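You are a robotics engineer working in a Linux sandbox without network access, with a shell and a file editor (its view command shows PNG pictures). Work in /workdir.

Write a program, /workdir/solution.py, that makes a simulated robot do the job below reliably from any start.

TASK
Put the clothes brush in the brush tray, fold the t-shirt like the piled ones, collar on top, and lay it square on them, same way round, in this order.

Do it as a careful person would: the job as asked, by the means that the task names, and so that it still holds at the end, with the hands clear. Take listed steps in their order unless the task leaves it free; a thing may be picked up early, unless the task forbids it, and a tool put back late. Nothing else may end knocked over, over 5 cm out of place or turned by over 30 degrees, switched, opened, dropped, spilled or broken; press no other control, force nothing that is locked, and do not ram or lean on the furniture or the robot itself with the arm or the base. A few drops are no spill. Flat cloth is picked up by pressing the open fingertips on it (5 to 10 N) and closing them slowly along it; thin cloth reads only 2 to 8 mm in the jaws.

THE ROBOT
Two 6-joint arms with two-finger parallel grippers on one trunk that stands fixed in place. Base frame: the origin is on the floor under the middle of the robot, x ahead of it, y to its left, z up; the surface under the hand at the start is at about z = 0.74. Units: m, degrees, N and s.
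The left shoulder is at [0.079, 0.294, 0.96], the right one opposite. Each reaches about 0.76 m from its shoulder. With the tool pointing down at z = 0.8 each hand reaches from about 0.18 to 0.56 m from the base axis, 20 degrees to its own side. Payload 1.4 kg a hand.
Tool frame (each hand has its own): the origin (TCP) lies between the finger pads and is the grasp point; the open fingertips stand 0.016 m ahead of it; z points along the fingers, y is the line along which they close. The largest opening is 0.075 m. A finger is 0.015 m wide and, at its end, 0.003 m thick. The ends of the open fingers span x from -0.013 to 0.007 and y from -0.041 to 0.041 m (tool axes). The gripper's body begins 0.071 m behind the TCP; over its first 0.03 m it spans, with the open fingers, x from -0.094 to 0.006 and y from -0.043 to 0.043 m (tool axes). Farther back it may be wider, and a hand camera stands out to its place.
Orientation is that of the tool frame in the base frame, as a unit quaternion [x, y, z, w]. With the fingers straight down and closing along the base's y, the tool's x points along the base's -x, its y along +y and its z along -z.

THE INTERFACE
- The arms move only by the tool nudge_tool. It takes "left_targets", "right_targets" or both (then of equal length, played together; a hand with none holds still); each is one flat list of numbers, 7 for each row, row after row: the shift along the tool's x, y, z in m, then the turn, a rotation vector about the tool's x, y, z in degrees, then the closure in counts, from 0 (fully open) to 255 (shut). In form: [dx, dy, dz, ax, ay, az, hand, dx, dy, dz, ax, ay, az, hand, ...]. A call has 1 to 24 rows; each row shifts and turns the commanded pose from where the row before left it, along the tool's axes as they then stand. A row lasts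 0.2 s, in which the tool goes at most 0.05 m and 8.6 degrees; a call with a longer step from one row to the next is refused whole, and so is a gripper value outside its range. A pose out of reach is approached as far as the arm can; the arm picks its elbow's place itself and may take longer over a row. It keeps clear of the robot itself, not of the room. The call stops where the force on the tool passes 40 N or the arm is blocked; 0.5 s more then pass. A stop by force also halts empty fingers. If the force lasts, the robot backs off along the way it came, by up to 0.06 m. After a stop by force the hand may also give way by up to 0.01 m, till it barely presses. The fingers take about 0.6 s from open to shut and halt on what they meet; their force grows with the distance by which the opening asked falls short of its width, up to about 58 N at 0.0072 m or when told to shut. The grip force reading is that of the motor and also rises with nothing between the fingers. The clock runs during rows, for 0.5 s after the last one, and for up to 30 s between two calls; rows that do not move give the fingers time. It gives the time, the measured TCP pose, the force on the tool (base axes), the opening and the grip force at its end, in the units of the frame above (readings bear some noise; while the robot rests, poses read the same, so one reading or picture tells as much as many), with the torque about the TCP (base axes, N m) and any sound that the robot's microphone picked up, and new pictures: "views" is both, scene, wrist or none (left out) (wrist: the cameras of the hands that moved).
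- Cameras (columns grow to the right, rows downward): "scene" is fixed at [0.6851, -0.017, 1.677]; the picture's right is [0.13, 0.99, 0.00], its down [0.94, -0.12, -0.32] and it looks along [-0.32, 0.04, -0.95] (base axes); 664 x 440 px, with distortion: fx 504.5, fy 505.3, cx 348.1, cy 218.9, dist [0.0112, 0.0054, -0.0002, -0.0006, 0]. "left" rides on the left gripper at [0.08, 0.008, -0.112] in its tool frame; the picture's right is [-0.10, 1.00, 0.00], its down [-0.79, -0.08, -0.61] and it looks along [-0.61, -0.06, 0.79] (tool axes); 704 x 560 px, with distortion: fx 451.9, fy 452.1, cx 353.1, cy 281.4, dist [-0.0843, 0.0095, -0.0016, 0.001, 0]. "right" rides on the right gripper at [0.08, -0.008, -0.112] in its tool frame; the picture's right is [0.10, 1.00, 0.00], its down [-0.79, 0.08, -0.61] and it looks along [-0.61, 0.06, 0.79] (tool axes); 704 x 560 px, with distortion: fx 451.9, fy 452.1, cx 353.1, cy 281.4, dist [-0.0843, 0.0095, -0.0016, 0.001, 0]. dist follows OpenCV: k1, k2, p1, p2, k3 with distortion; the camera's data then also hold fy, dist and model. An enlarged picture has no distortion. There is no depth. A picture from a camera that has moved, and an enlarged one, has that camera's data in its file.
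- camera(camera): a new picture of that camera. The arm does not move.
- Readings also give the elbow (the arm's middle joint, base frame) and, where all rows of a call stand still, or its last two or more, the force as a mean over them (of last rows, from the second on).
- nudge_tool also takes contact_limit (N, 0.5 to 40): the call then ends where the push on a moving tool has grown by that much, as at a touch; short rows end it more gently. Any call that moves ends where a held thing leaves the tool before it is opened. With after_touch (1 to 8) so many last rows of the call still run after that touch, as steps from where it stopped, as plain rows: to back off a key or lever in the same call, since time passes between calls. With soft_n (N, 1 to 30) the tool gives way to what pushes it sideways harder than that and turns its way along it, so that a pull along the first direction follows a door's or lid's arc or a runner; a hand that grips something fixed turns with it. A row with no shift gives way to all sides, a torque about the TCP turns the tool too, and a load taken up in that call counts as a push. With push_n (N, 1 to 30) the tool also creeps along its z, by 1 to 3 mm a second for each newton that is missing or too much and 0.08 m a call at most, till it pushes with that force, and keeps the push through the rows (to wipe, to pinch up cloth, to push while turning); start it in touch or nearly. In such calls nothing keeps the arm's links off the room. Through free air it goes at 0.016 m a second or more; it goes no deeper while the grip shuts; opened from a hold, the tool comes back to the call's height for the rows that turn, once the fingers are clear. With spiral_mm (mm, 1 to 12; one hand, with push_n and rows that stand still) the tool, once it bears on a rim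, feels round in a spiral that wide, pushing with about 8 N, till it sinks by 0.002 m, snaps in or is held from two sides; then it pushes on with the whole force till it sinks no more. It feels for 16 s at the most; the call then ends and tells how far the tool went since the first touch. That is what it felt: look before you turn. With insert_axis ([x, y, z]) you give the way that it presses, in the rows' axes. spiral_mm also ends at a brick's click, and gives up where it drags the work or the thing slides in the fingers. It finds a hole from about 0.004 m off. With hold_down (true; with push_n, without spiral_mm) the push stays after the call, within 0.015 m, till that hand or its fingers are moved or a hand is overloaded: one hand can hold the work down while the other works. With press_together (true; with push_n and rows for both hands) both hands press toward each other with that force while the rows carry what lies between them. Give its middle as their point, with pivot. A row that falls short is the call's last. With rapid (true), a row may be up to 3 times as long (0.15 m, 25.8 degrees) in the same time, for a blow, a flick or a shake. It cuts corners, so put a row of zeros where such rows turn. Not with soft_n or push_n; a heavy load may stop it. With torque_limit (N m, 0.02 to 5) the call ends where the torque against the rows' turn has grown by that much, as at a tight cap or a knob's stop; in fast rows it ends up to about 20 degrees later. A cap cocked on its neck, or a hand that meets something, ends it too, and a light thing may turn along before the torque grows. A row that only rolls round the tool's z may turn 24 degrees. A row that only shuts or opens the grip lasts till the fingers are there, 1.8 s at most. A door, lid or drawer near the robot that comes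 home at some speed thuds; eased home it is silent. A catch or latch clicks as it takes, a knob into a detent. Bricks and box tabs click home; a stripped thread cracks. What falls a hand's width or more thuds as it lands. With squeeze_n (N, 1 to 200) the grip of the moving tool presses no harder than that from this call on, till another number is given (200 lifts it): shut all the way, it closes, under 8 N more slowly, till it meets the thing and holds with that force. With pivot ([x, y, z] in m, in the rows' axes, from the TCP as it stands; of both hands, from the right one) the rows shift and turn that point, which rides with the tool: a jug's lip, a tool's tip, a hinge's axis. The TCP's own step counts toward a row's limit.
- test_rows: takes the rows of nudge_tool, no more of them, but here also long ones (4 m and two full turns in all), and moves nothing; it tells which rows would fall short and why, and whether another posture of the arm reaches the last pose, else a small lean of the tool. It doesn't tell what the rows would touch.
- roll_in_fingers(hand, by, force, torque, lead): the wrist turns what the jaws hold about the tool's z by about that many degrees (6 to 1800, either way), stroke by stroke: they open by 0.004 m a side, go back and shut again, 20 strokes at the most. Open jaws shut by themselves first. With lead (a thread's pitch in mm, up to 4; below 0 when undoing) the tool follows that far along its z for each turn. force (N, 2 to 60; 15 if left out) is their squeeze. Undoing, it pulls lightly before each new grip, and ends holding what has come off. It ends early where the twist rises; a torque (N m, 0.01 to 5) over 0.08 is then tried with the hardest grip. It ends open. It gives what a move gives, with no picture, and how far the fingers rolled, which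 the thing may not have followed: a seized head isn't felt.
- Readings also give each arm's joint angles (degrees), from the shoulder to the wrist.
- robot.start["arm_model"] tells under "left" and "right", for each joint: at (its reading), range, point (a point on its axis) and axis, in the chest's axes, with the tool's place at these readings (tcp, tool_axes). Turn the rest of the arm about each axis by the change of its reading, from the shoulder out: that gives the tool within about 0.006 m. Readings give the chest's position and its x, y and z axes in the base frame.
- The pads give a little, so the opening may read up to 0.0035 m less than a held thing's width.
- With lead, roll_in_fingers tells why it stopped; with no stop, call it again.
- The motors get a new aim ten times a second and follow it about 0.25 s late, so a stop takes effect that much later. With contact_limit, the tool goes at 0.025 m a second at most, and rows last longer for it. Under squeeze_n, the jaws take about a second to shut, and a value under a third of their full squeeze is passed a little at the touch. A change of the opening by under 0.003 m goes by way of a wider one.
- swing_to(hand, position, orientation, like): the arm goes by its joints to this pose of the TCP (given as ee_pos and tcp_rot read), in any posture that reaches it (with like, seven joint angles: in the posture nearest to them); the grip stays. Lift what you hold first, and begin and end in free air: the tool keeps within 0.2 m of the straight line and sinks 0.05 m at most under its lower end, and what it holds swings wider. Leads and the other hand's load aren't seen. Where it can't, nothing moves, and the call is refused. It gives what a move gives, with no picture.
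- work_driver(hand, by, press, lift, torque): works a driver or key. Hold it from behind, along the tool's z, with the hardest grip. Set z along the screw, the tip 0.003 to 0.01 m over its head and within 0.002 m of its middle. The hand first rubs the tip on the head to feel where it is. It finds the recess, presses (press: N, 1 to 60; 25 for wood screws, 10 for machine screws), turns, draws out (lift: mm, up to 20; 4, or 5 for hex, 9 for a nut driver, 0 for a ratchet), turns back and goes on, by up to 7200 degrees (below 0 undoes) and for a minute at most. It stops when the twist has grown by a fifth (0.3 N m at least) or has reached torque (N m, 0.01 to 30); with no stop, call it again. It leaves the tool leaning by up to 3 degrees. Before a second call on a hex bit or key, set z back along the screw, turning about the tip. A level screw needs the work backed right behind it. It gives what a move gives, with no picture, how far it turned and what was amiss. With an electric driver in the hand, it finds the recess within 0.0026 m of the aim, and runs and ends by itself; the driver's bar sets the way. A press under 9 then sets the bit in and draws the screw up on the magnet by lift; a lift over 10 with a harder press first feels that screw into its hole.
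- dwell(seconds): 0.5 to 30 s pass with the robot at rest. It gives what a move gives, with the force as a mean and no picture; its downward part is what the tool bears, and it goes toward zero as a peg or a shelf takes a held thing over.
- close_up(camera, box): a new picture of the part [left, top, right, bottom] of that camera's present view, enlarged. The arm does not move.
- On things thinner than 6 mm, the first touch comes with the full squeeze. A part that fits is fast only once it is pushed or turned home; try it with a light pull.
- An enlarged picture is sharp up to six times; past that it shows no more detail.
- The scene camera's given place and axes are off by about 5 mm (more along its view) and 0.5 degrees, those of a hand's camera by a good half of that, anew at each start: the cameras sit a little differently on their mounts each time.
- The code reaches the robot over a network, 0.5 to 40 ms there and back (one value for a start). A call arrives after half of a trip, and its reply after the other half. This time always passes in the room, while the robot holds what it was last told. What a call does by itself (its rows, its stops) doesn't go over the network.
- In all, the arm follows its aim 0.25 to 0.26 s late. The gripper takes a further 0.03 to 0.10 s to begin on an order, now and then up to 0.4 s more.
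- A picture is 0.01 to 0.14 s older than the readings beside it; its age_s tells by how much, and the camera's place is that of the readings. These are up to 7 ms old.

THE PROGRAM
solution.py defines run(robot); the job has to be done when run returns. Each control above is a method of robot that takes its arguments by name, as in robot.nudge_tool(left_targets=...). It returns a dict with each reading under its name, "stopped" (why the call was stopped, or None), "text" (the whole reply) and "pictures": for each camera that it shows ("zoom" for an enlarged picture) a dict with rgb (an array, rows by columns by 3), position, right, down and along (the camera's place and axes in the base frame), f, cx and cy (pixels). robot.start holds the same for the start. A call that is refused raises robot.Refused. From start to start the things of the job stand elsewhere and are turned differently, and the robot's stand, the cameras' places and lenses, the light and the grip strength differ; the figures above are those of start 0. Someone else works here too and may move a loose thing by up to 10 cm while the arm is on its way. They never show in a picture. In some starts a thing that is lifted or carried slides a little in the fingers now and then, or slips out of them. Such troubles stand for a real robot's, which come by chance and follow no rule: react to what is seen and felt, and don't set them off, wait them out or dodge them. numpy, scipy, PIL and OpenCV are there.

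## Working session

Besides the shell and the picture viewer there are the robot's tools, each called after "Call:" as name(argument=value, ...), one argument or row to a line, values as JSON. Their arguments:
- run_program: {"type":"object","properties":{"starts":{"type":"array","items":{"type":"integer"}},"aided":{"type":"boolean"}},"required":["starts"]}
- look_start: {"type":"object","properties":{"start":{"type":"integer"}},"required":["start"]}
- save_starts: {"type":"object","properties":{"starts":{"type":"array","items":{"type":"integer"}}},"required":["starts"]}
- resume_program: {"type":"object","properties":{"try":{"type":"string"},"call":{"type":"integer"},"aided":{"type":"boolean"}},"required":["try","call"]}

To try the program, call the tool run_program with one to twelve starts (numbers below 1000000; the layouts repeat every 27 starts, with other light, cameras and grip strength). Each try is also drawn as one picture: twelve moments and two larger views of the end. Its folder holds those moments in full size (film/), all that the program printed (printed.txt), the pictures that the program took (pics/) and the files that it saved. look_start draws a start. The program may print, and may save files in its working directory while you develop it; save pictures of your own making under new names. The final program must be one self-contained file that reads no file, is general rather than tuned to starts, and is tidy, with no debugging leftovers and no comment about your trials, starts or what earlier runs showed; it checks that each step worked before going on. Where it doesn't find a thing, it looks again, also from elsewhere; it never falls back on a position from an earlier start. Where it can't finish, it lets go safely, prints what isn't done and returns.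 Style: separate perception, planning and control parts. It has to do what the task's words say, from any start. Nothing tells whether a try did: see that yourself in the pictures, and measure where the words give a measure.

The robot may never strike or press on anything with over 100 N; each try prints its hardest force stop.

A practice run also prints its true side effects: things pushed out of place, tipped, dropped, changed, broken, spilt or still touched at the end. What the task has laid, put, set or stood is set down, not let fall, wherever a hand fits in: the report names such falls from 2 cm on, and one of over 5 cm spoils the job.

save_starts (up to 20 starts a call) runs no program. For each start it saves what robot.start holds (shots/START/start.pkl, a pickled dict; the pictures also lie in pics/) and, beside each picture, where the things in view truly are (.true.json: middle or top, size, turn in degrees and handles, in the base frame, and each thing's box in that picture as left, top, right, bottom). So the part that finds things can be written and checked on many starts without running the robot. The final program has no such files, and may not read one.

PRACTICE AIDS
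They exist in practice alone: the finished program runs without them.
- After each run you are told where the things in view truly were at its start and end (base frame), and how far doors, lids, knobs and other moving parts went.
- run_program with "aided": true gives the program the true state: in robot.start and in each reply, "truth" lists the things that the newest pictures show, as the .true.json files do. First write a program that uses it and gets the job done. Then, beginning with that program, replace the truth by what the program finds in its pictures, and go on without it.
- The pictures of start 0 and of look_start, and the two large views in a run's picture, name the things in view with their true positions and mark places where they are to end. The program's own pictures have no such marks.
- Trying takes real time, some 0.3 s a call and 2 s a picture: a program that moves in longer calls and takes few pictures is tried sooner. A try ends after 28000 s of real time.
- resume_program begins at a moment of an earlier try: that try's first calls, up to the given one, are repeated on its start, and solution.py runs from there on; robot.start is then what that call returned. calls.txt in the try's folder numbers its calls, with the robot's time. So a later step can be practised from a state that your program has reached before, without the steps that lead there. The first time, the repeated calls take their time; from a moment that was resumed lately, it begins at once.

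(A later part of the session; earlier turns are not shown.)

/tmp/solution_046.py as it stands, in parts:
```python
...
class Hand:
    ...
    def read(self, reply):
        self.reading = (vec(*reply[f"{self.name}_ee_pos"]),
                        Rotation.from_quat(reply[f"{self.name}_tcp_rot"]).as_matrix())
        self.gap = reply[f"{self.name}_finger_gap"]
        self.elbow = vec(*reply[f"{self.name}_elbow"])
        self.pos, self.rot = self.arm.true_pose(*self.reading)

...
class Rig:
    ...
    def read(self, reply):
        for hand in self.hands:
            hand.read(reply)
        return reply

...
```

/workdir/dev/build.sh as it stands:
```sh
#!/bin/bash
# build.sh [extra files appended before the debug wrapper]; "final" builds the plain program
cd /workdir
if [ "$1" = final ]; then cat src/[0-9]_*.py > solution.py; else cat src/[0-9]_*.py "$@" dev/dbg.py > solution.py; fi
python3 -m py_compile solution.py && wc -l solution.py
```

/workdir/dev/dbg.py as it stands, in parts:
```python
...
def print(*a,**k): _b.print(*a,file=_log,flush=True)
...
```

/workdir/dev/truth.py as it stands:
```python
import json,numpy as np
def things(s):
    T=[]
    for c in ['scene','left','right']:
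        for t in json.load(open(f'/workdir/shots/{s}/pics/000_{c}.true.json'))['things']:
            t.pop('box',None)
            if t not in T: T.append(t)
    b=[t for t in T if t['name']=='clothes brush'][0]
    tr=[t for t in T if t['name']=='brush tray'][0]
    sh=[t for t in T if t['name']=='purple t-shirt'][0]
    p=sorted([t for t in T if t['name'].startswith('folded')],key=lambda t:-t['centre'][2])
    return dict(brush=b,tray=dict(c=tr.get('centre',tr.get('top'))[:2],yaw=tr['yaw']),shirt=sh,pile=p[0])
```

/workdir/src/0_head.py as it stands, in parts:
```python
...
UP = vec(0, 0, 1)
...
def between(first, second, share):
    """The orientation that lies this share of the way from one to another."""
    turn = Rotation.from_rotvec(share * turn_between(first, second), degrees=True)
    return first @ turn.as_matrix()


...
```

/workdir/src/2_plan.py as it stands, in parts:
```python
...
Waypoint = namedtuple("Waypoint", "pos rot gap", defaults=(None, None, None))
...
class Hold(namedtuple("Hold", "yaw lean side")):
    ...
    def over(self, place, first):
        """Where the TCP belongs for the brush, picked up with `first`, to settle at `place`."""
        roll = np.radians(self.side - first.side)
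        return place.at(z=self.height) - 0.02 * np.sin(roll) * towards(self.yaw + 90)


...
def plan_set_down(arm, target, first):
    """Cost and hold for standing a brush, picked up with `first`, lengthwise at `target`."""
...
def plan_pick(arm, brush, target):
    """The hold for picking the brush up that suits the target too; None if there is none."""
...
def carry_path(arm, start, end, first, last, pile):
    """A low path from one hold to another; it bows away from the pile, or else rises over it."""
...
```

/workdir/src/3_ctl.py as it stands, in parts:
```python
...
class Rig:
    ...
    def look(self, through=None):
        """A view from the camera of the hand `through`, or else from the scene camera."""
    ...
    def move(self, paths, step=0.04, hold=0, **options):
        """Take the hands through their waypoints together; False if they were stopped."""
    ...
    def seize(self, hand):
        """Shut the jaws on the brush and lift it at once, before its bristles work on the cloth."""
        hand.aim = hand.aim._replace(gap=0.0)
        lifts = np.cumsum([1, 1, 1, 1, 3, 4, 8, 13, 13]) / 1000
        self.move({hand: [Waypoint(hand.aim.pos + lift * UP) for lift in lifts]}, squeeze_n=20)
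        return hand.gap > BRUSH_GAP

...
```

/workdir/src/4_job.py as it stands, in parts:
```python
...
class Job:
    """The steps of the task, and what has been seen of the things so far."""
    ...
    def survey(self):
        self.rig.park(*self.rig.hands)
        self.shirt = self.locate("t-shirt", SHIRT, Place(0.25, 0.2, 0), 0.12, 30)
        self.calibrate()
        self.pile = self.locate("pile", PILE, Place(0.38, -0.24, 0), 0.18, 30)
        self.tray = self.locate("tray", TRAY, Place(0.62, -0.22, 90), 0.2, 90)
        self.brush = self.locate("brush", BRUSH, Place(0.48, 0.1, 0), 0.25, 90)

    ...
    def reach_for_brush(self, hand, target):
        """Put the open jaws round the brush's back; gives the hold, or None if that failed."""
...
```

View /tmp/m1.png

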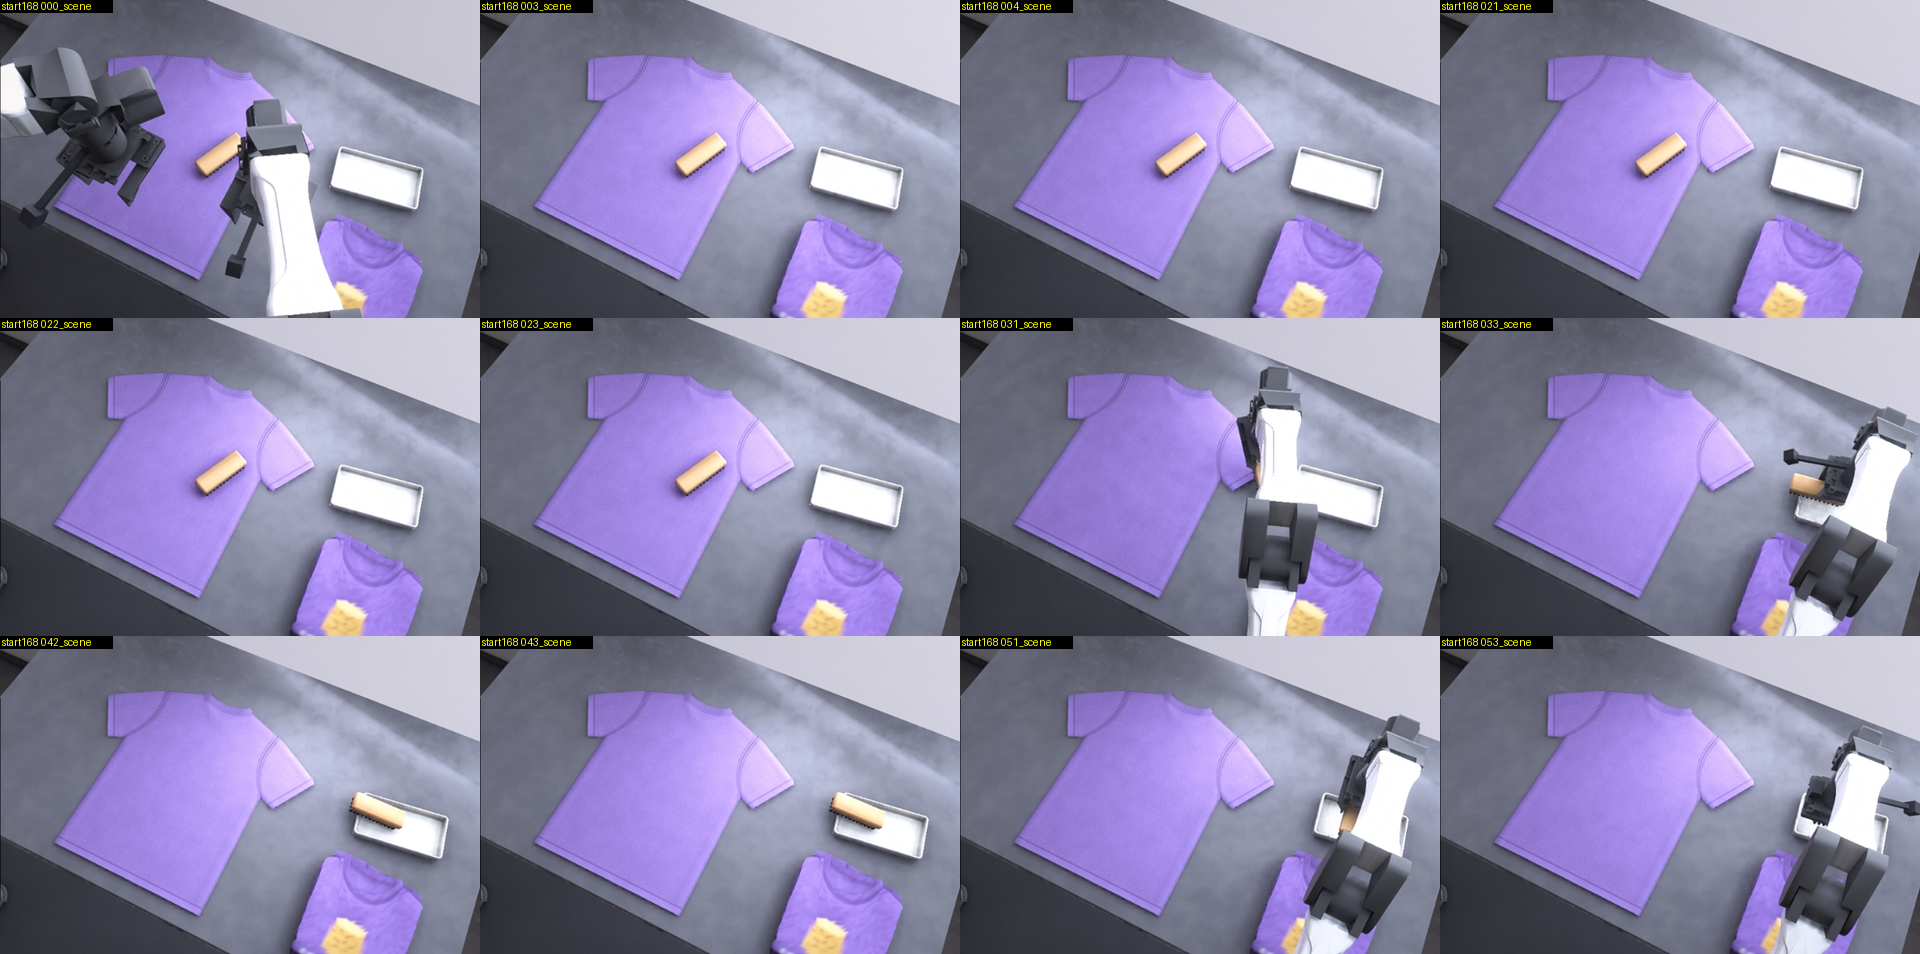

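View /tmp/m2.png

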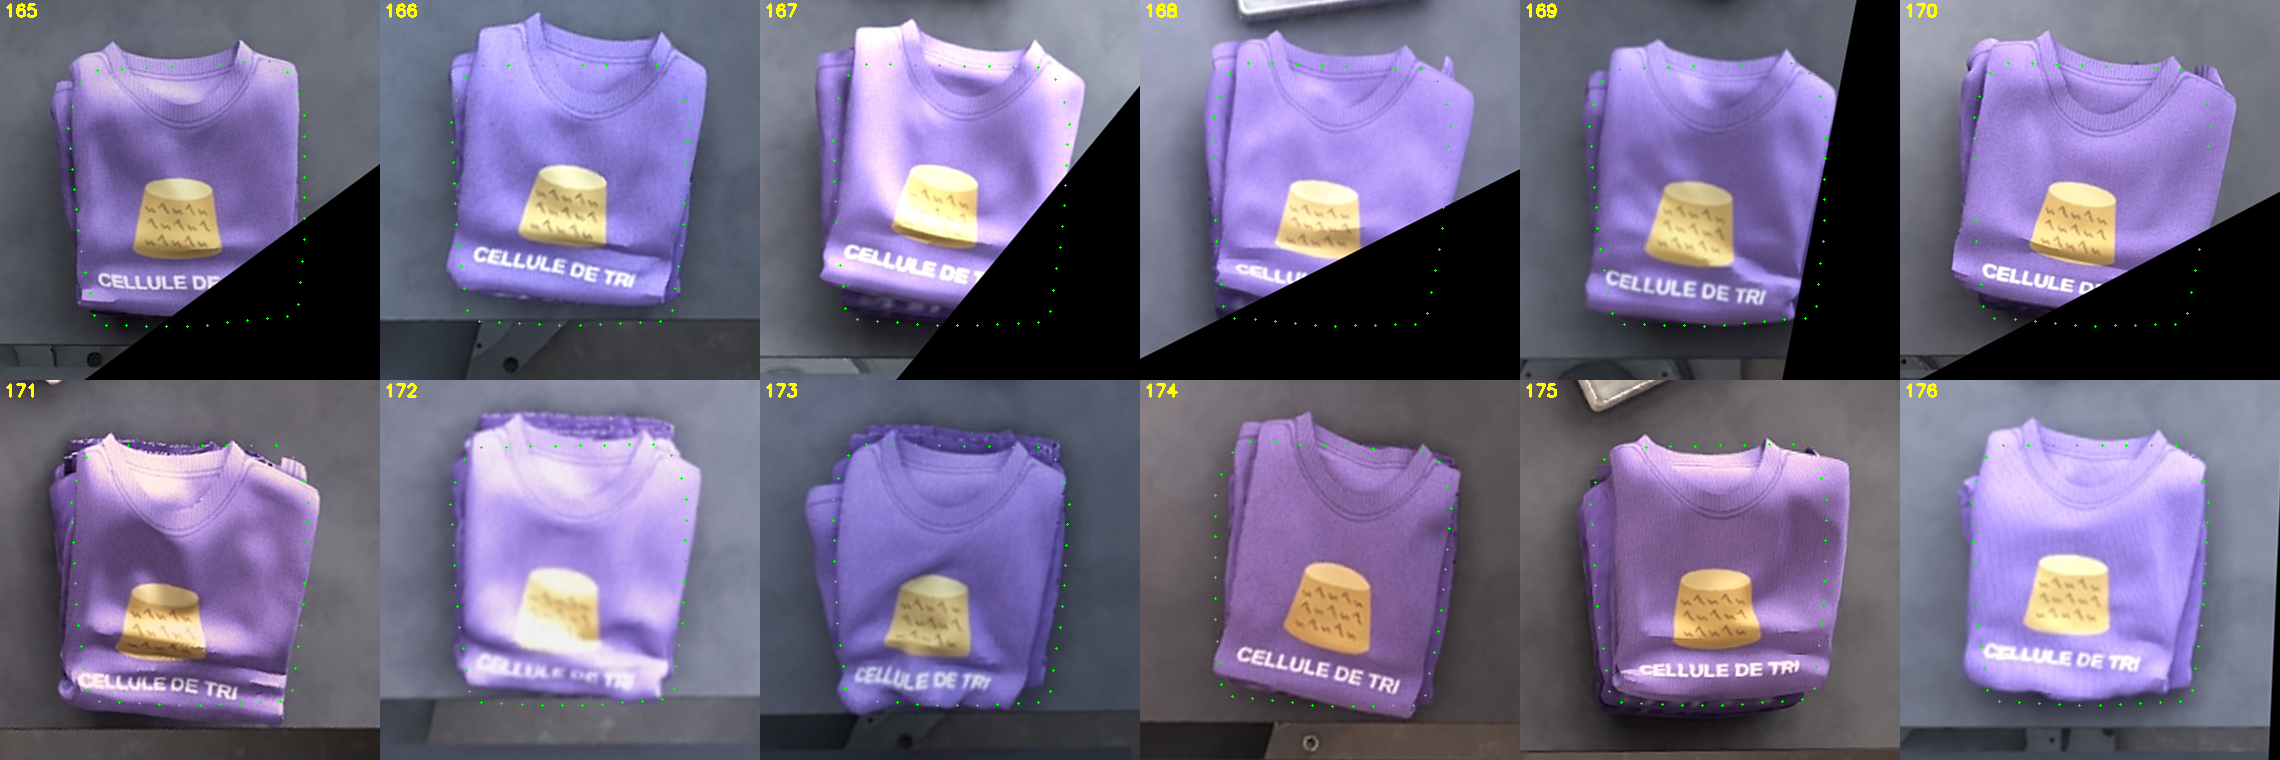

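```bash
cd /workdir && cat dev/dbg.py; cat /tmp/x_brush.py; cat dev/brushset.py; cat dev/lg.sh; sed -n 24,40p runs/051_start168/calls.txt
```

```text
# debugging wrapper appended to the program in development runs
import time as _time, pickle as _pickle, builtins as _b, traceback as _tb
_log=open('log.txt','w')
def print(*a,**k): _b.print(*a,file=_log,flush=True)
np.set_printoptions(precision=3,suppress=True,linewidth=200,legacy='1.25')
Place.__repr__=lambda s:'(%.3f %.3f %.1f)'%tuple(s)
class _Spy:
    def __init__(s,r): s.r=r; s.start=r.start; s.Refused=r.Refused; s.n=0; s.t0=_time.time(); s.truth=r.start.get('truth'); s.rig=None; s.last={}
    def __getattr__(s,k):
        f=getattr(s.r,k)
        def g(**kw):
            import sys
            fr=sys._getframe(1); names=[]
            while fr and len(names)<5:
                if fr.f_code.co_name not in('<dictcomp>','<listcomp>','run','_run','g','move','_newlook','look'): names.append(fr.f_code.co_name)
                if fr.f_code.co_name=='run': break
                fr=fr.f_back
            try: r=f(**kw)
            except s.Refused as e: print('   REFUSED',k,e); raise
            s.n+=1; s.raw=r.get('truth')
            if k in('camera','close_up'):
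                print(f"[{s.n}] cam {kw.get('camera')} <{'<'.join(names[:3])}")
                if r.get('truth'):
                    for t in r['truth']:
                        key=t['name']
                        if key.startswith('folded') and t['centre'][2]<0.785 or 'centre' not in t: continue
                        val=str({a:b for a,b in t.items() if a in('centre','yaw','tilt','corners','neck','top_z')})
                        if s.last.get(key)!=val: print('        TRUE',key,val); s.last[key]=val
            else:
                line=f"[{s.n}] {k[:5]} <{'<'.join(names[:3])} t={r.get('clock')} real={_time.time()-s.t0:.0f} {r['stopped'] or ''}"
                for h in s.rig.hands:
                    if h.name+'_targets' in kw or kw.get('hand')==h.name:
                        p=vec(*r[h.name+'_ee_pos']); R=Rotation.from_quat(r[h.name+'_tcp_rot']).as_matrix()
                        a,aR=(vec(*kw['position']),Rotation.from_quat(kw['orientation']).as_matrix()) if k=='swing_to' else h.arm.command_for(*h.aim[:2])
                        line+=f"\n       {h.name[0]} {moved(h.arm.displacement(p,R,h.arm.errors),p)} e{np.round((p-a)*1000).astype(int)} a{np.linalg.norm(turn_between(R,aR)):.0f} F{np.round(r[h.name+'_contact_force']).astype(int)} gap {r[h.name+'_finger_gap']}"
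                ex=[l for l in r['text'].split('\n') if not l.startswith(('left_','right_','chest','clock','left joints','right joints'))]
                print(line,*ex,flush=True)
            return r
        return g
_look=Rig.look; _views=[]
def _newlook(s,*a,**k):
    v=_look(s,*a,**k); import pickle
    v.n=s.robot.n; v.name=a[0].name if a and a[0] else 'scene'; v.truth=dict(s.robot.last)
    hid=np.isnan(v.maps['cloth'])
    v.draw=v.picture['rgb'].copy(); v.draw[cv2.morphologyEx(hid.astype('u1'),cv2.MORPH_GRADIENT,np.ones((2,2)))>0]=(255,255,0)
    pickle.dump(dict(picture=v.picture,hidden=np.packbits(hid),truth=s.robot.raw,hands={h.name:(h.pos,h.rot,h.gap) for h in s.hands},readings={h.name:h.reading for h in s.hands},offsets={h.name:h.arm.errors for h in s.hands},model=s.robot.start.get('arm_model'),corr=(a[0].arm.displacement(*a[0].reading,a[0].arm.errors) if a and a[0] else s.scene_correction)),open(f'v{v.n:03d}_{v.name}.pkl','wb'))
    _save(v); s.lastview=v; return v
def _save(v):
    if hasattr(v,'draw'): cv2.imwrite(f'v{v.n:03d}_{v.name}.jpg',v.draw[...,::-1])
def _dots(v,pts,col,r=2):
    if not hasattr(v,'draw'): return
    c,w,a=v.project(np.array(pts,float).reshape(-1,3))
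    for x,y,k in zip(c,w,a):
        if k: cv2.circle(v.draw,(int(round(x)),int(round(y))),r,col,-1)
    _save(v)
Rig.look=_newlook
_fit=Shape.fit
def _newfit(s,view,near,*a,**k):
    p,q=_fit(s,view,near,*a,**k); name=[n for n,o in globals().items() if o is s]
    print('     fit',*name,near,'->',p,'%.2f'%q)
    _dots(view,[p.at(w.real,w.imag,s.top) for w in s.points],(0,255,0),1)
    return p,q
Shape.fit=_newfit
_pinit=Patch.__init__
def _newpinit(s,views,centre):
    _pinit(s,views,centre); print('     patch',len(s.points),'unseen',len(s.unseen))
    if len(s.points): _dots(views[-1],s.points[cv2.convexHull(np.float32(s.points[:,:2]),returnPoints=False)[:,0]],(0,255,255),1)
Patch.__init__=_newpinit
def _wrap(owner,name,show):
    f=getattr(owner,name) if not isinstance(owner,dict) else owner[name]
    def g(*a,**k):
        r=f(*a,**k); print('     ',name,show(r,*a)); return r
    if isinstance(owner,dict): owner[name]=g
    else: setattr(owner,name,g)
def _showsharp(r,rig,hand,pinch):
    v=rig.lastview; z=pinch.style.thickness/2*UP; al=np.linspace(-.016,.016,5)[:,None]*np.cross(UP,pinch.inward)
    _dots(v,pinch.edge+al+z,(255,0,0)); _dots(v,r.edge+al+z,(0,255,0))
    return '%s edge %s moved %.0f mm, aside %.0f, hold %s'%(hand.name,r.edge,(r.edge-pinch.edge)@pinch.inward*1e3,(r.edge-pinch.edge)@pinch.flank[1]*1e3 if pinch.flank else 0,np.round(Hold.of(r.rot)))
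_wrap(Rig,'sharpen',_showsharp)
_wrap(globals(),'calibrate',lambda r,*a:r)
_wrap(globals(),'overhang',lambda r,*a:r)
_wrap(Patch,'rectangle',lambda r,*a:'%s %.3f x %.3f'%r)
_wrap(Job,'measure_strip',lambda r,j:'%s L %s R %s'%(j.shirt,*[[int(1e3*r.extent(j.shirt.at(u),s*j.shirt.left)) for u in (0.01,0.04,0.08,0.15,0.25,0.35,0.44)] for s in (1,-1)]))
_run=run; _init=Rig.__init__
def _newinit(s,robot): _init(s,robot); robot.rig=s
Rig.__init__=_newinit
def _checkpoint(name):
    f=getattr(Job,name)
    def g(job,*a,**k):
        n=job.rig.robot.n; print('=====',name,[x for x in a if isinstance(x,int)],'after call',n)
        state=dict({k:tuple(v) for k,v in vars(job).items() if isinstance(v,Place)},corr=job.rig.scene_correction,hands={h.name:(h.arm.errors,tuple(h.aim)) for h in job.rig.hands},n=n,model=job.rig.robot.start['arm_model'])
        _pickle.dump(state,open(f'state{n}.pkl','wb'))
        return f(job,*a,**k)
    setattr(Job,name,g)
for _n in ('stow_brush','fold_sleeve','tuck_sides','fold_hem','stack_shirt','lay_packet','square_up'):
    if hasattr(Job,_n): _checkpoint(_n)
def _resume(robot,folder,n):
    st=_pickle.load(open(f'/workdir/runs/{folder}/state{n}.pkl','rb')); robot.n=n
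    robot.start=dict(robot.start); robot.start.setdefault('arm_model',st['model']); robot.start.setdefault('chest position',[0,0,0.9599])
    for h in('left','right'):
        for k,v in (('_ee_pos',[0.24,0.54 if h=='left' else -0.54,0.95]),('_tcp_rot',[0,1,0,0]),('_finger_gap',0.03),('_elbow',[0,0.4 if h=='left' else -0.4,1.2])): robot.start.setdefault(h+k,v)
    job=Job(robot); job.rig.scene_correction=st['corr']
    for k,v in st.items():
        if isinstance(v,tuple): setattr(job,k,Place(*v))
    for h in job.rig.hands: h.allow_for(st['hands'][h.name][0]); h.aim=Waypoint(*st['hands'][h.name][1])
    return job
def run(robot):
    spy=_Spy(robot)
    try: globals().get('experiment',_run)(spy)
    except Exception:
        t=_tb.format_exc(); print(t); _b.print(t[-400:])
    _b.print(*[l for l in open('log.txt') if l.startswith('Not done')])
_pp=plan_pick
def plan_pick(arm,b,t):
    r=_pp(arm,b,t); print('     plan_pick',r and np.round(r), r and np.round(plan_set_down(arm,t,r)[1])); return r
def experiment(robot):
    job=Job(robot); job.survey(); job.stow_brush()
exec(open('/workdir/dev/off.py').read())
from view import loadpic
def cases():
    for d in sorted(glob.glob('/workdir/runs/03[56]_start*')+glob.glob('/workdir/runs/04[267]_start*')):
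        s=int(d.split('start')[1]); t=things(s%27); tr=Place(*t['tray']['c'],t['tray']['yaw']); pile=Place(*t['pile']['centre'][:2],t['pile']['yaw']+90)
        fs=sorted(glob.glob(d+'/pics/*_scene.png')); b0=Place(*t['brush']['centre'][:2],t['brush']['yaw'])
        if s==116: continue
        after=[f for f in fs if int(os.path.basename(f)[:3])>=42]
        yield os.path.basename(d),loadpic(fs[1]),b0,loadpic(after[1] if '047' in d else fs[-1]),tr,pile
#!/bin/bash
# compact log: lg.sh RUN [from-call] [to-call]
awk -v a=${2:-0} -v b=${3:-9999} '/^\[[0-9]+\]/{n=substr($1,2)+0; skip=($0 ~ /<park|<rise<rel|swing <fly<pinch|set_gap<release/)} /^=====/{skip=0} {if(n>=a&&n<=b&&!skip)print}' /workdir/runs/$1/log.txt | sed -e 's/ stops so far.*//' -e "s/'corners'/c/; s/'centre'/m/; s/real=[0-9]*//; s/^ *//" | grep -v '^$' | cut -c1-230
24 18.4 s camera
25 19.8 s nudge_tool
26 22.2 s nudge_tool
27 26.7 s nudge_tool
28 26.7 s camera
29 31.0 s nudge_tool
30 31.0 s camera
31 31.8 s nudge_tool
32 32.9 s nudge_tool
33 34.0 s nudge_tool
34 34.9 s nudge_tool
35 36.0 s nudge_tool
36 36.9 s nudge_tool
37 38.4 s swing_to
38 38.4 s camera
39 38.5 s camera
40 40.4 s swing_to
```

```bash
cd /workdir && python3 - <<'E'
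from PIL import Image
fs=['023','031','033','042']
M=Image.new('RGB',(4*480,480))
for k,f in enumerate(fs):
    im=Image.open(f'runs/051_start168/pics/{f}_scene.png').convert('RGB'); print(im.size)
    w,h=im.size; s=w/480
    M.paste(im.crop((int(270*s),int(90*s),int(470*s),int(290*s))).resize((480,480),Image.LANCZOS),(k*480,0))
M.save('/tmp/m.png')
E
```

```text
(664, 440)
(664, 440)
(664, 440)
(664, 440)
```

View /tmp/m.png

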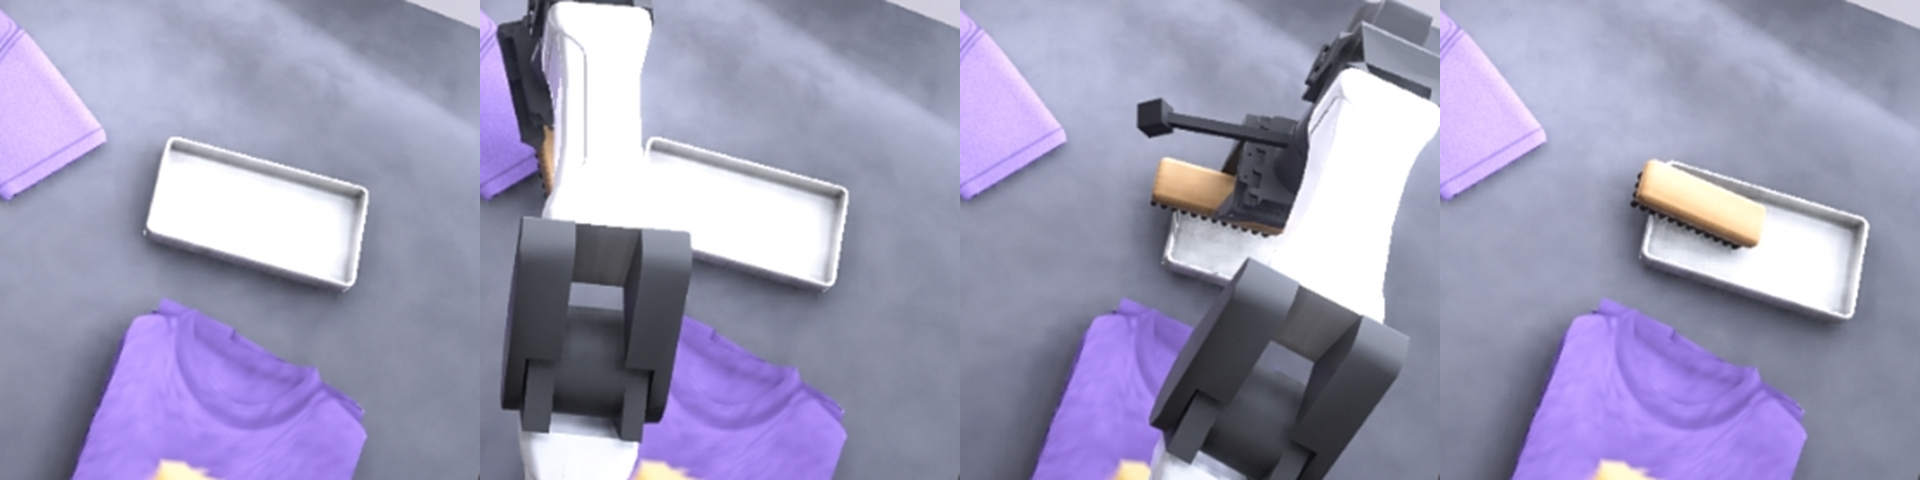

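```bash
cd /workdir && cat > /tmp/x_tray.py <<'E'
_cp=carry_path
def experiment(robot):
    job=Job(robot); job.survey(); rig=job.rig; hand=rig.right
    first=job.reach_for_brush(hand,job.tray); rig.seize(hand)
    last=plan_set_down(hand.arm,job.tray,first)[1]; end=last.over(job.tray,first)
    path=carry_path(hand.arm,hand.aim.pos,end,first,last,job.pile)
    rig.move({hand:path[:4]}); rig.look()
    for w in path[4:]:
        a=hand.aim
        for s in (1/3,2/3,1):
            rig.move({hand:[Waypoint(a.pos+s*(w.pos-a.pos),between(a.rot,w.rot,s))]}); rig.look(); rig.look(hand)
E
dev/build.sh /tmp/x_tray.py
```

```text
1402 solution.py
```

Call:
run_program(
  starts=[168],
  aided=true,
)

```text
start 168: the program ran to its end; ended at 32 s after 55 calls; force stops 0; side effects: vt brush is still touched; picture: runs/052_start168/film.png
truly, at the start (base frame, m): clothes brush middle [0.47, 0.04, 0.761], turned -25.0 degrees; brush tray top [0.574, -0.296, 0.744], turned -81.0 degrees; purple t-shirt middle [0.469, 0.14, 0.742], its own corners (two of the hem, then the upper outer ends) [[0.209, -0.042, 0.742], [0.209, 0.322, 0.743], [0.596, 0.415, 0.743], [0.596, -0.135, 0.743]], the middle of its top edge [0.693, 0.14, 0.742], 100% lying open; folded purple t-shirt middle [0.333, -0.331, 0.792], turned -92.0 degrees; folded purple t-shirt middle [0.33, -0.332, 0.771], turned -91.0 degrees; folded purple t-shirt middle [0.336, -0.339, 0.75], turned -94.0 degrees; brush tray middle [0.574, -0.296, 0.752], turned -81.0 degrees
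truly, at the end (base frame, m): clothes brush middle [0.575, -0.295, 0.786], turned -79.0 degrees; brush tray top [0.579, -0.374, 0.744], turned -82.0 degrees; purple t-shirt middle [0.469, 0.14, 0.742], its own corners (two of the hem, then the upper outer ends) [[0.209, -0.042, 0.742], [0.209, 0.322, 0.742], [0.596, 0.415, 0.742], [0.596, -0.135, 0.742]], the middle of its top edge [0.693, 0.14, 0.742], 100% lying open; brush tray middle [0.579, -0.374, 0.752], turned -82.0 degrees; folded purple t-shirt middle [0.333, -0.331, 0.792], turned -92.0 degrees; folded purple t-shirt middle [0.336, -0.339, 0.75], turned -94.0 degrees; folded purple t-shirt middle [0.33, -0.332, 0.771], turned -91.0 degrees
```

```bash
cd /workdir && dev/build.sh final; dev/lg.sh 052_start168 21 60 | grep -v "shirt"
```

```text
1279 solution.py
[21] cam scene <locate<survey<experiment
fit BRUSH (0.480 0.100 0.0) -> (0.464 0.045 -25.4) 0.98
[22] swing <fly<sight_brush<reach_for_brush t=17.9  
r [0.464 0.048 0.901] e[0 3 1] a2 F[-7 -6 -2] gap 0.075
[23] nudge <sight_brush<reach_for_brush<experiment t=19.0  
r [0.464 0.043 0.831] e[-1 -2  2] a1 F[-5 -6  0] gap 0.075
[24] cam right <sight_brush<reach_for_brush<experiment
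fit BRUSH (0.464 0.045 -25.4) -> (0.469 0.047 -25.4) 0.92
[25] nudge <reach_for_brush<experiment t=20.4  
r [0.465 0.047 0.77 ] e[-1 -2  3] a1 F[-2 -1  2] gap 0.0641
[26] nudge <seize<experiment t=22.8  
r [0.468 0.05  0.809] e[ 1  1 -4] a0 F[ 5  5 -3] gap 0.0416
[27] nudge <experiment t=24.7  
r [ 0.556 -0.121  0.815] e[ 2 -1  1] a1 F[-1 -1  1] gap 0.0416
[28] cam scene <experiment
TRUE clothes brush {m: [0.556, -0.131, 0.786], 'yaw': -52.0, 'tilt': 4}
[29] nudge <experiment t=25.4  
r [ 0.556 -0.14   0.811] e[-2  0 -3] a1 F[8 5 0] gap 0.0416
[30] cam scene <experiment
TRUE clothes brush {m: [0.554, -0.146, 0.781], 'yaw': -54.0, 'tilt': 5}
TRUE brush tray {m: [0.574, -0.298, 0.752], 'yaw': -81.0, 'tilt': 0}
[31] cam right <experiment
TRUE clothes brush {m: [0.554, -0.146, 0.78], 'yaw': -54.0, 'tilt': 5}
[32] nudge <experiment t=26.1  
r [ 0.561 -0.158  0.811] e[-1  1 -3] a1 F[7 2 0] gap 0.0416
[33] cam scene <experiment
TRUE clothes brush {m: [0.559, -0.165, 0.781], 'yaw': -57.0, 'tilt': 5}
TRUE brush tray {m: [0.576, -0.317, 0.752], 'yaw': -82.0, 'tilt': 0}
[34] cam right <experiment
[35] nudge <experiment t=26.9  
r [ 0.566 -0.177  0.811] e[-2  0 -3] a1 F[-4  0 -2] gap 0.0416
[36] cam scene <experiment
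TRUE clothes brush {m: [0.564, -0.183, 0.782], 'yaw': -60.0, 'tilt': 5}
TRUE brush tray {m: [0.578, -0.336, 0.752], 'yaw': -82.0, 'tilt': 0}
[37] cam right <experiment
[38] nudge <experiment t=27.7  
r [ 0.567 -0.197  0.809] e[-3  0 -5] a1 F[-1  0 -2] gap 0.0416
[39] cam scene <experiment
TRUE clothes brush {m: [0.564, -0.202, 0.78], 'yaw': -63.0, 'tilt': 5}
TRUE brush tray {m: [0.578, -0.356, 0.752], 'yaw': -82.0, 'tilt': 0}
[40] cam right <experiment
[41] nudge <experiment t=28.5  
r [ 0.571 -0.214  0.811] e[ 0  1 -3] a1 F[ 7  2 -2] gap 0.0416
[42] cam scene <experiment
TRUE clothes brush {m: [0.569, -0.22, 0.782], 'yaw': -66.0, 'tilt': 5}
TRUE brush tray {m: [0.579, -0.373, 0.752], 'yaw': -82.0, 'tilt': 0}
[43] cam right <experiment
[44] nudge <experiment t=29.2  
r [ 0.574 -0.234  0.813] e[ 1  1 -1] a1 F[6 1 0] gap 0.0416
[45] cam scene <experiment
TRUE clothes brush {m: [0.572, -0.239, 0.784], 'yaw': -70.0, 'tilt': 4}
TRUE brush tray {m: [0.579, -0.374, 0.752], 'yaw': -82.0, 'tilt': 0}
[46] cam right <experiment
TRUE clothes brush {m: [0.572, -0.239, 0.783], 'yaw': -70.0, 'tilt': 4}
[47] nudge <experiment t=30.0  
r [ 0.575 -0.252  0.812] e[ 1  1 -2] a1 F[-1  0 -2] gap 0.0415
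[48] cam scene <experiment
TRUE clothes brush {m: [0.573, -0.258, 0.783], 'yaw': -73.0, 'tilt': 4}
[49] cam right <experiment
[50] nudge <experiment t=30.9  
r [ 0.574 -0.272  0.812] e[ 0  0 -2] a1 F[5 2 0] gap 0.0415
[51] cam scene <experiment
TRUE clothes brush {m: [0.572, -0.276, 0.783], 'yaw': -76.0, 'tilt': 4}
[52] cam right <experiment
[53] nudge <experiment t=31.8  
r [ 0.576 -0.291  0.814] e[1 0 0] a1 F[-7 -1 -1] gap 0.0415
[54] cam scene <experiment
TRUE clothes brush {m: [0.575, -0.295, 0.786], 'yaw': -79.0, 'tilt': 3}
[55] cam right <experiment
```

```bash
cd /workdir && grep -n "CARRY" /tmp/solution_042.py /tmp/solution_046.py src/*.py; python3 - <<'E'
import glob,re
# true lift of the brush against the hand's lift in aided logs
for f in sorted(glob.glob('/workdir/runs/04[0-9]_start*/log.txt')):
    z=[(float(m.group(1)),int(m.group(2))) for m in re.finditer(r"TRUE clothes brush \{'centre': \[[-\d.]+, [-\d.]+, ([\d.]+)\], 'yaw': [-\d.]+, 'tilt': (\d+)",open(f).read())]
    z=[a for a in z if a[0]>0.765]
    if z: print(f.split('/')[3],z)
E
```

```text
/tmp/solution_042.py:37:CARRY = 0.045           # lifted by this much, the brush just clears the rim of the tray
/tmp/solution_042.py:568:        pos = at_height(start + share * (end - start), hold.height + CARRY)
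/tmp/solution_046.py:37:CARRY = 0.045           # lifted by this much, the brush just clears the rim of the tray
/tmp/solution_046.py:568:        pos = at_height(start + share * (end - start), hold.height + CARRY)
src/0_head.py:37:CARRY = 0.045           # lifted by this much, the brush just clears the rim of the tray
src/2_plan.py:166:        pos = at_height(start + share * (end - start), hold.height + CARRY)
041_start0 [(0.8, 4), (0.811, 6)]
041_start10 [(0.809, 6), (0.801, 6)]
041_start112 [(0.809, 15), (0.801, 20)]
041_start116 [(0.805, 6), (0.812, 9)]
041_start20 [(0.802, 2), (0.809, 2)]
041_start23 [(0.815, 10), (0.818, 15)]
041_start31 [(0.802, 21), (0.803, 23)]
041_start4 [(0.805, 17), (0.799, 20)]
041_start7 [(0.81, 4), (0.812, 10)]
043_start121 [(0.801, 3), (0.798, 3)]
043_start124 [(0.812, 8), (0.806, 12)]
043_start126 [(0.801, 2), (0.799, 2)]
043_start128 [(0.8, 2), (0.809, 3)]
044_start121 [(0.801, 1), (0.801, 1)]
044_start122 [(0.801, 4), (0.809, 4)]
044_start124 [(0.811, 3), (0.803, 2)]
044_start125 [(0.803, 7), (0.806, 9)]
044_start126 [(0.803, 1), (0.799, 2)]
044_start128 [(0.807, 4), (0.812, 4)]
045_start121 [(0.8, 1), (0.799, 1)]
045_start122 [(0.803, 3), (0.81, 2)]
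045_start124 [(0.811, 10), (0.804, 13)]
045_start125 [(0.803, 7), (0.804, 8)]
045_start126 [(0.808, 3), (0.802, 3)]
045_start128 [(0.802, 2), (0.809, 2)]
047_start133 [(0.802, 2), (0.81, 5)]
047_start136 [(0.802, 3), (0.804, 1)]
048_start121 [(0.8, 1), (0.799, 1)]
048_start130 [(0.801, 3), (0.803, 3)]
048_start131 [(0.805, 13), (0.803, 12)]
048_start133 [(0.804, 3), (0.813, 7)]
048_start136 [(0.8, 3), (0.797, 3)]
048_start138 [(0.804, 4), (0.801, 3)]
```

```bash
cd /workdir && cat > /tmp/x_slide.py <<'E'
def experiment(robot):
    job=Job(robot); job.survey(); rig=job.rig; hand=rig.right
    if not plan_pick(hand.arm,job.brush,job.tray): return
    first=job.reach_for_brush(hand,job.tray)
    up=[0,0,0.008,0.015][int(abs(robot.start['left_contact_force'][0])*10)%4]
    if up: rig.move({hand:[Waypoint(hand.aim.pos+up*UP)]})
    rig.seize(hand)
    last=plan_set_down(hand.arm,job.tray,first)[1]; end=last.over(job.tray,first)
    path=carry_path(hand.arm,hand.aim.pos,end,first,last,job.pile)
    print('HOLD',tuple(first),up)
    for k in (0,2,3):
        rig.move({hand:[path[k]]}); rig.look(); rig.look(hand)
E
dev/build.sh /tmp/x_slide.py; cat dev/off.py
```

```text
1403 solution.py
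import sys,time,pickle,glob,os; sys.path.insert(0,'/workdir/dev')
exec(''.join(open(f).read() for f in sorted(glob.glob('/workdir/src/[0-9]_*.py'))))
from truth import things
np.set_printoptions(precision=3,suppress=True,linewidth=200,legacy='1.25')
Place.__repr__=lambda s:'(%.3f %.3f %.1f)'%tuple(s)
def loadview(f):
    d=pickle.load(open(f,'rb')); v=View(d['picture'],d.get('corr',np.eye(4)),[]); sh=v.maps['cloth'].shape
    hid=np.unpackbits(d['hidden'])[:sh[0]*sh[1]].reshape(sh).astype(bool)
    for m in v.maps.values(): m[hid]=np.nan
    v.d=d; v.start=int(f.split('_start')[1].split('/')[0]); v.name=f.split('runs/')[1][:-4]
    t=things(v.start%27); oc=np.array(t['shirt']['own_corners'])
    v.true=dict(SHIRT=Place(*(oc[0]+oc[1])[:2]/2,0),BRUSH=Place(*t['brush']['centre'][:2],t['brush']['yaw']),TRAY=Place(*t['tray']['c'],t['tray']['yaw']),PILE=Place(*t['pile']['centre'][:2],t['pile']['yaw']+90))
    for o in d['truth'] or []:
        if o['name']=='clothes brush': v.true['BRUSH']=Place(*o['centre'][:2],o['yaw']); v.bz=o['centre'][2]
        if o['name']=='brush tray': v.true['TRAY']=Place(*o.get('centre',o.get('top'))[:2],o['yaw'])
    return v
def startview(s):
    st=pickle.load(open(f'/workdir/shots/{s}/start.pkl','rb'))
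    class R: start=st
    rig=Rig(R); v=View(st['pictures']['scene'],np.eye(4),[p for h in rig.hands for p in h.gripper_parts()+h.arm_parts()])
    t=things(s); oc=np.array(t['shirt']['own_corners']); v.name='shot%d'%s
    v.true=dict(SHIRT=Place(*(oc[0]+oc[1])[:2]/2,0),BRUSH=Place(*t['brush']['centre'][:2],t['brush']['yaw']),TRAY=Place(*t['tray']['c'],t['tray']['yaw']),PILE=Place(*t['pile']['centre'][:2],t['pile']['yaw']+90))
    return v
def err(p,t,per=180): return '%4.0f %4.0f %4.0f'%((p.x-t.x)*1e3,(p.y-t.y)*1e3,wrapped(p.heading-t.heading,per))
```

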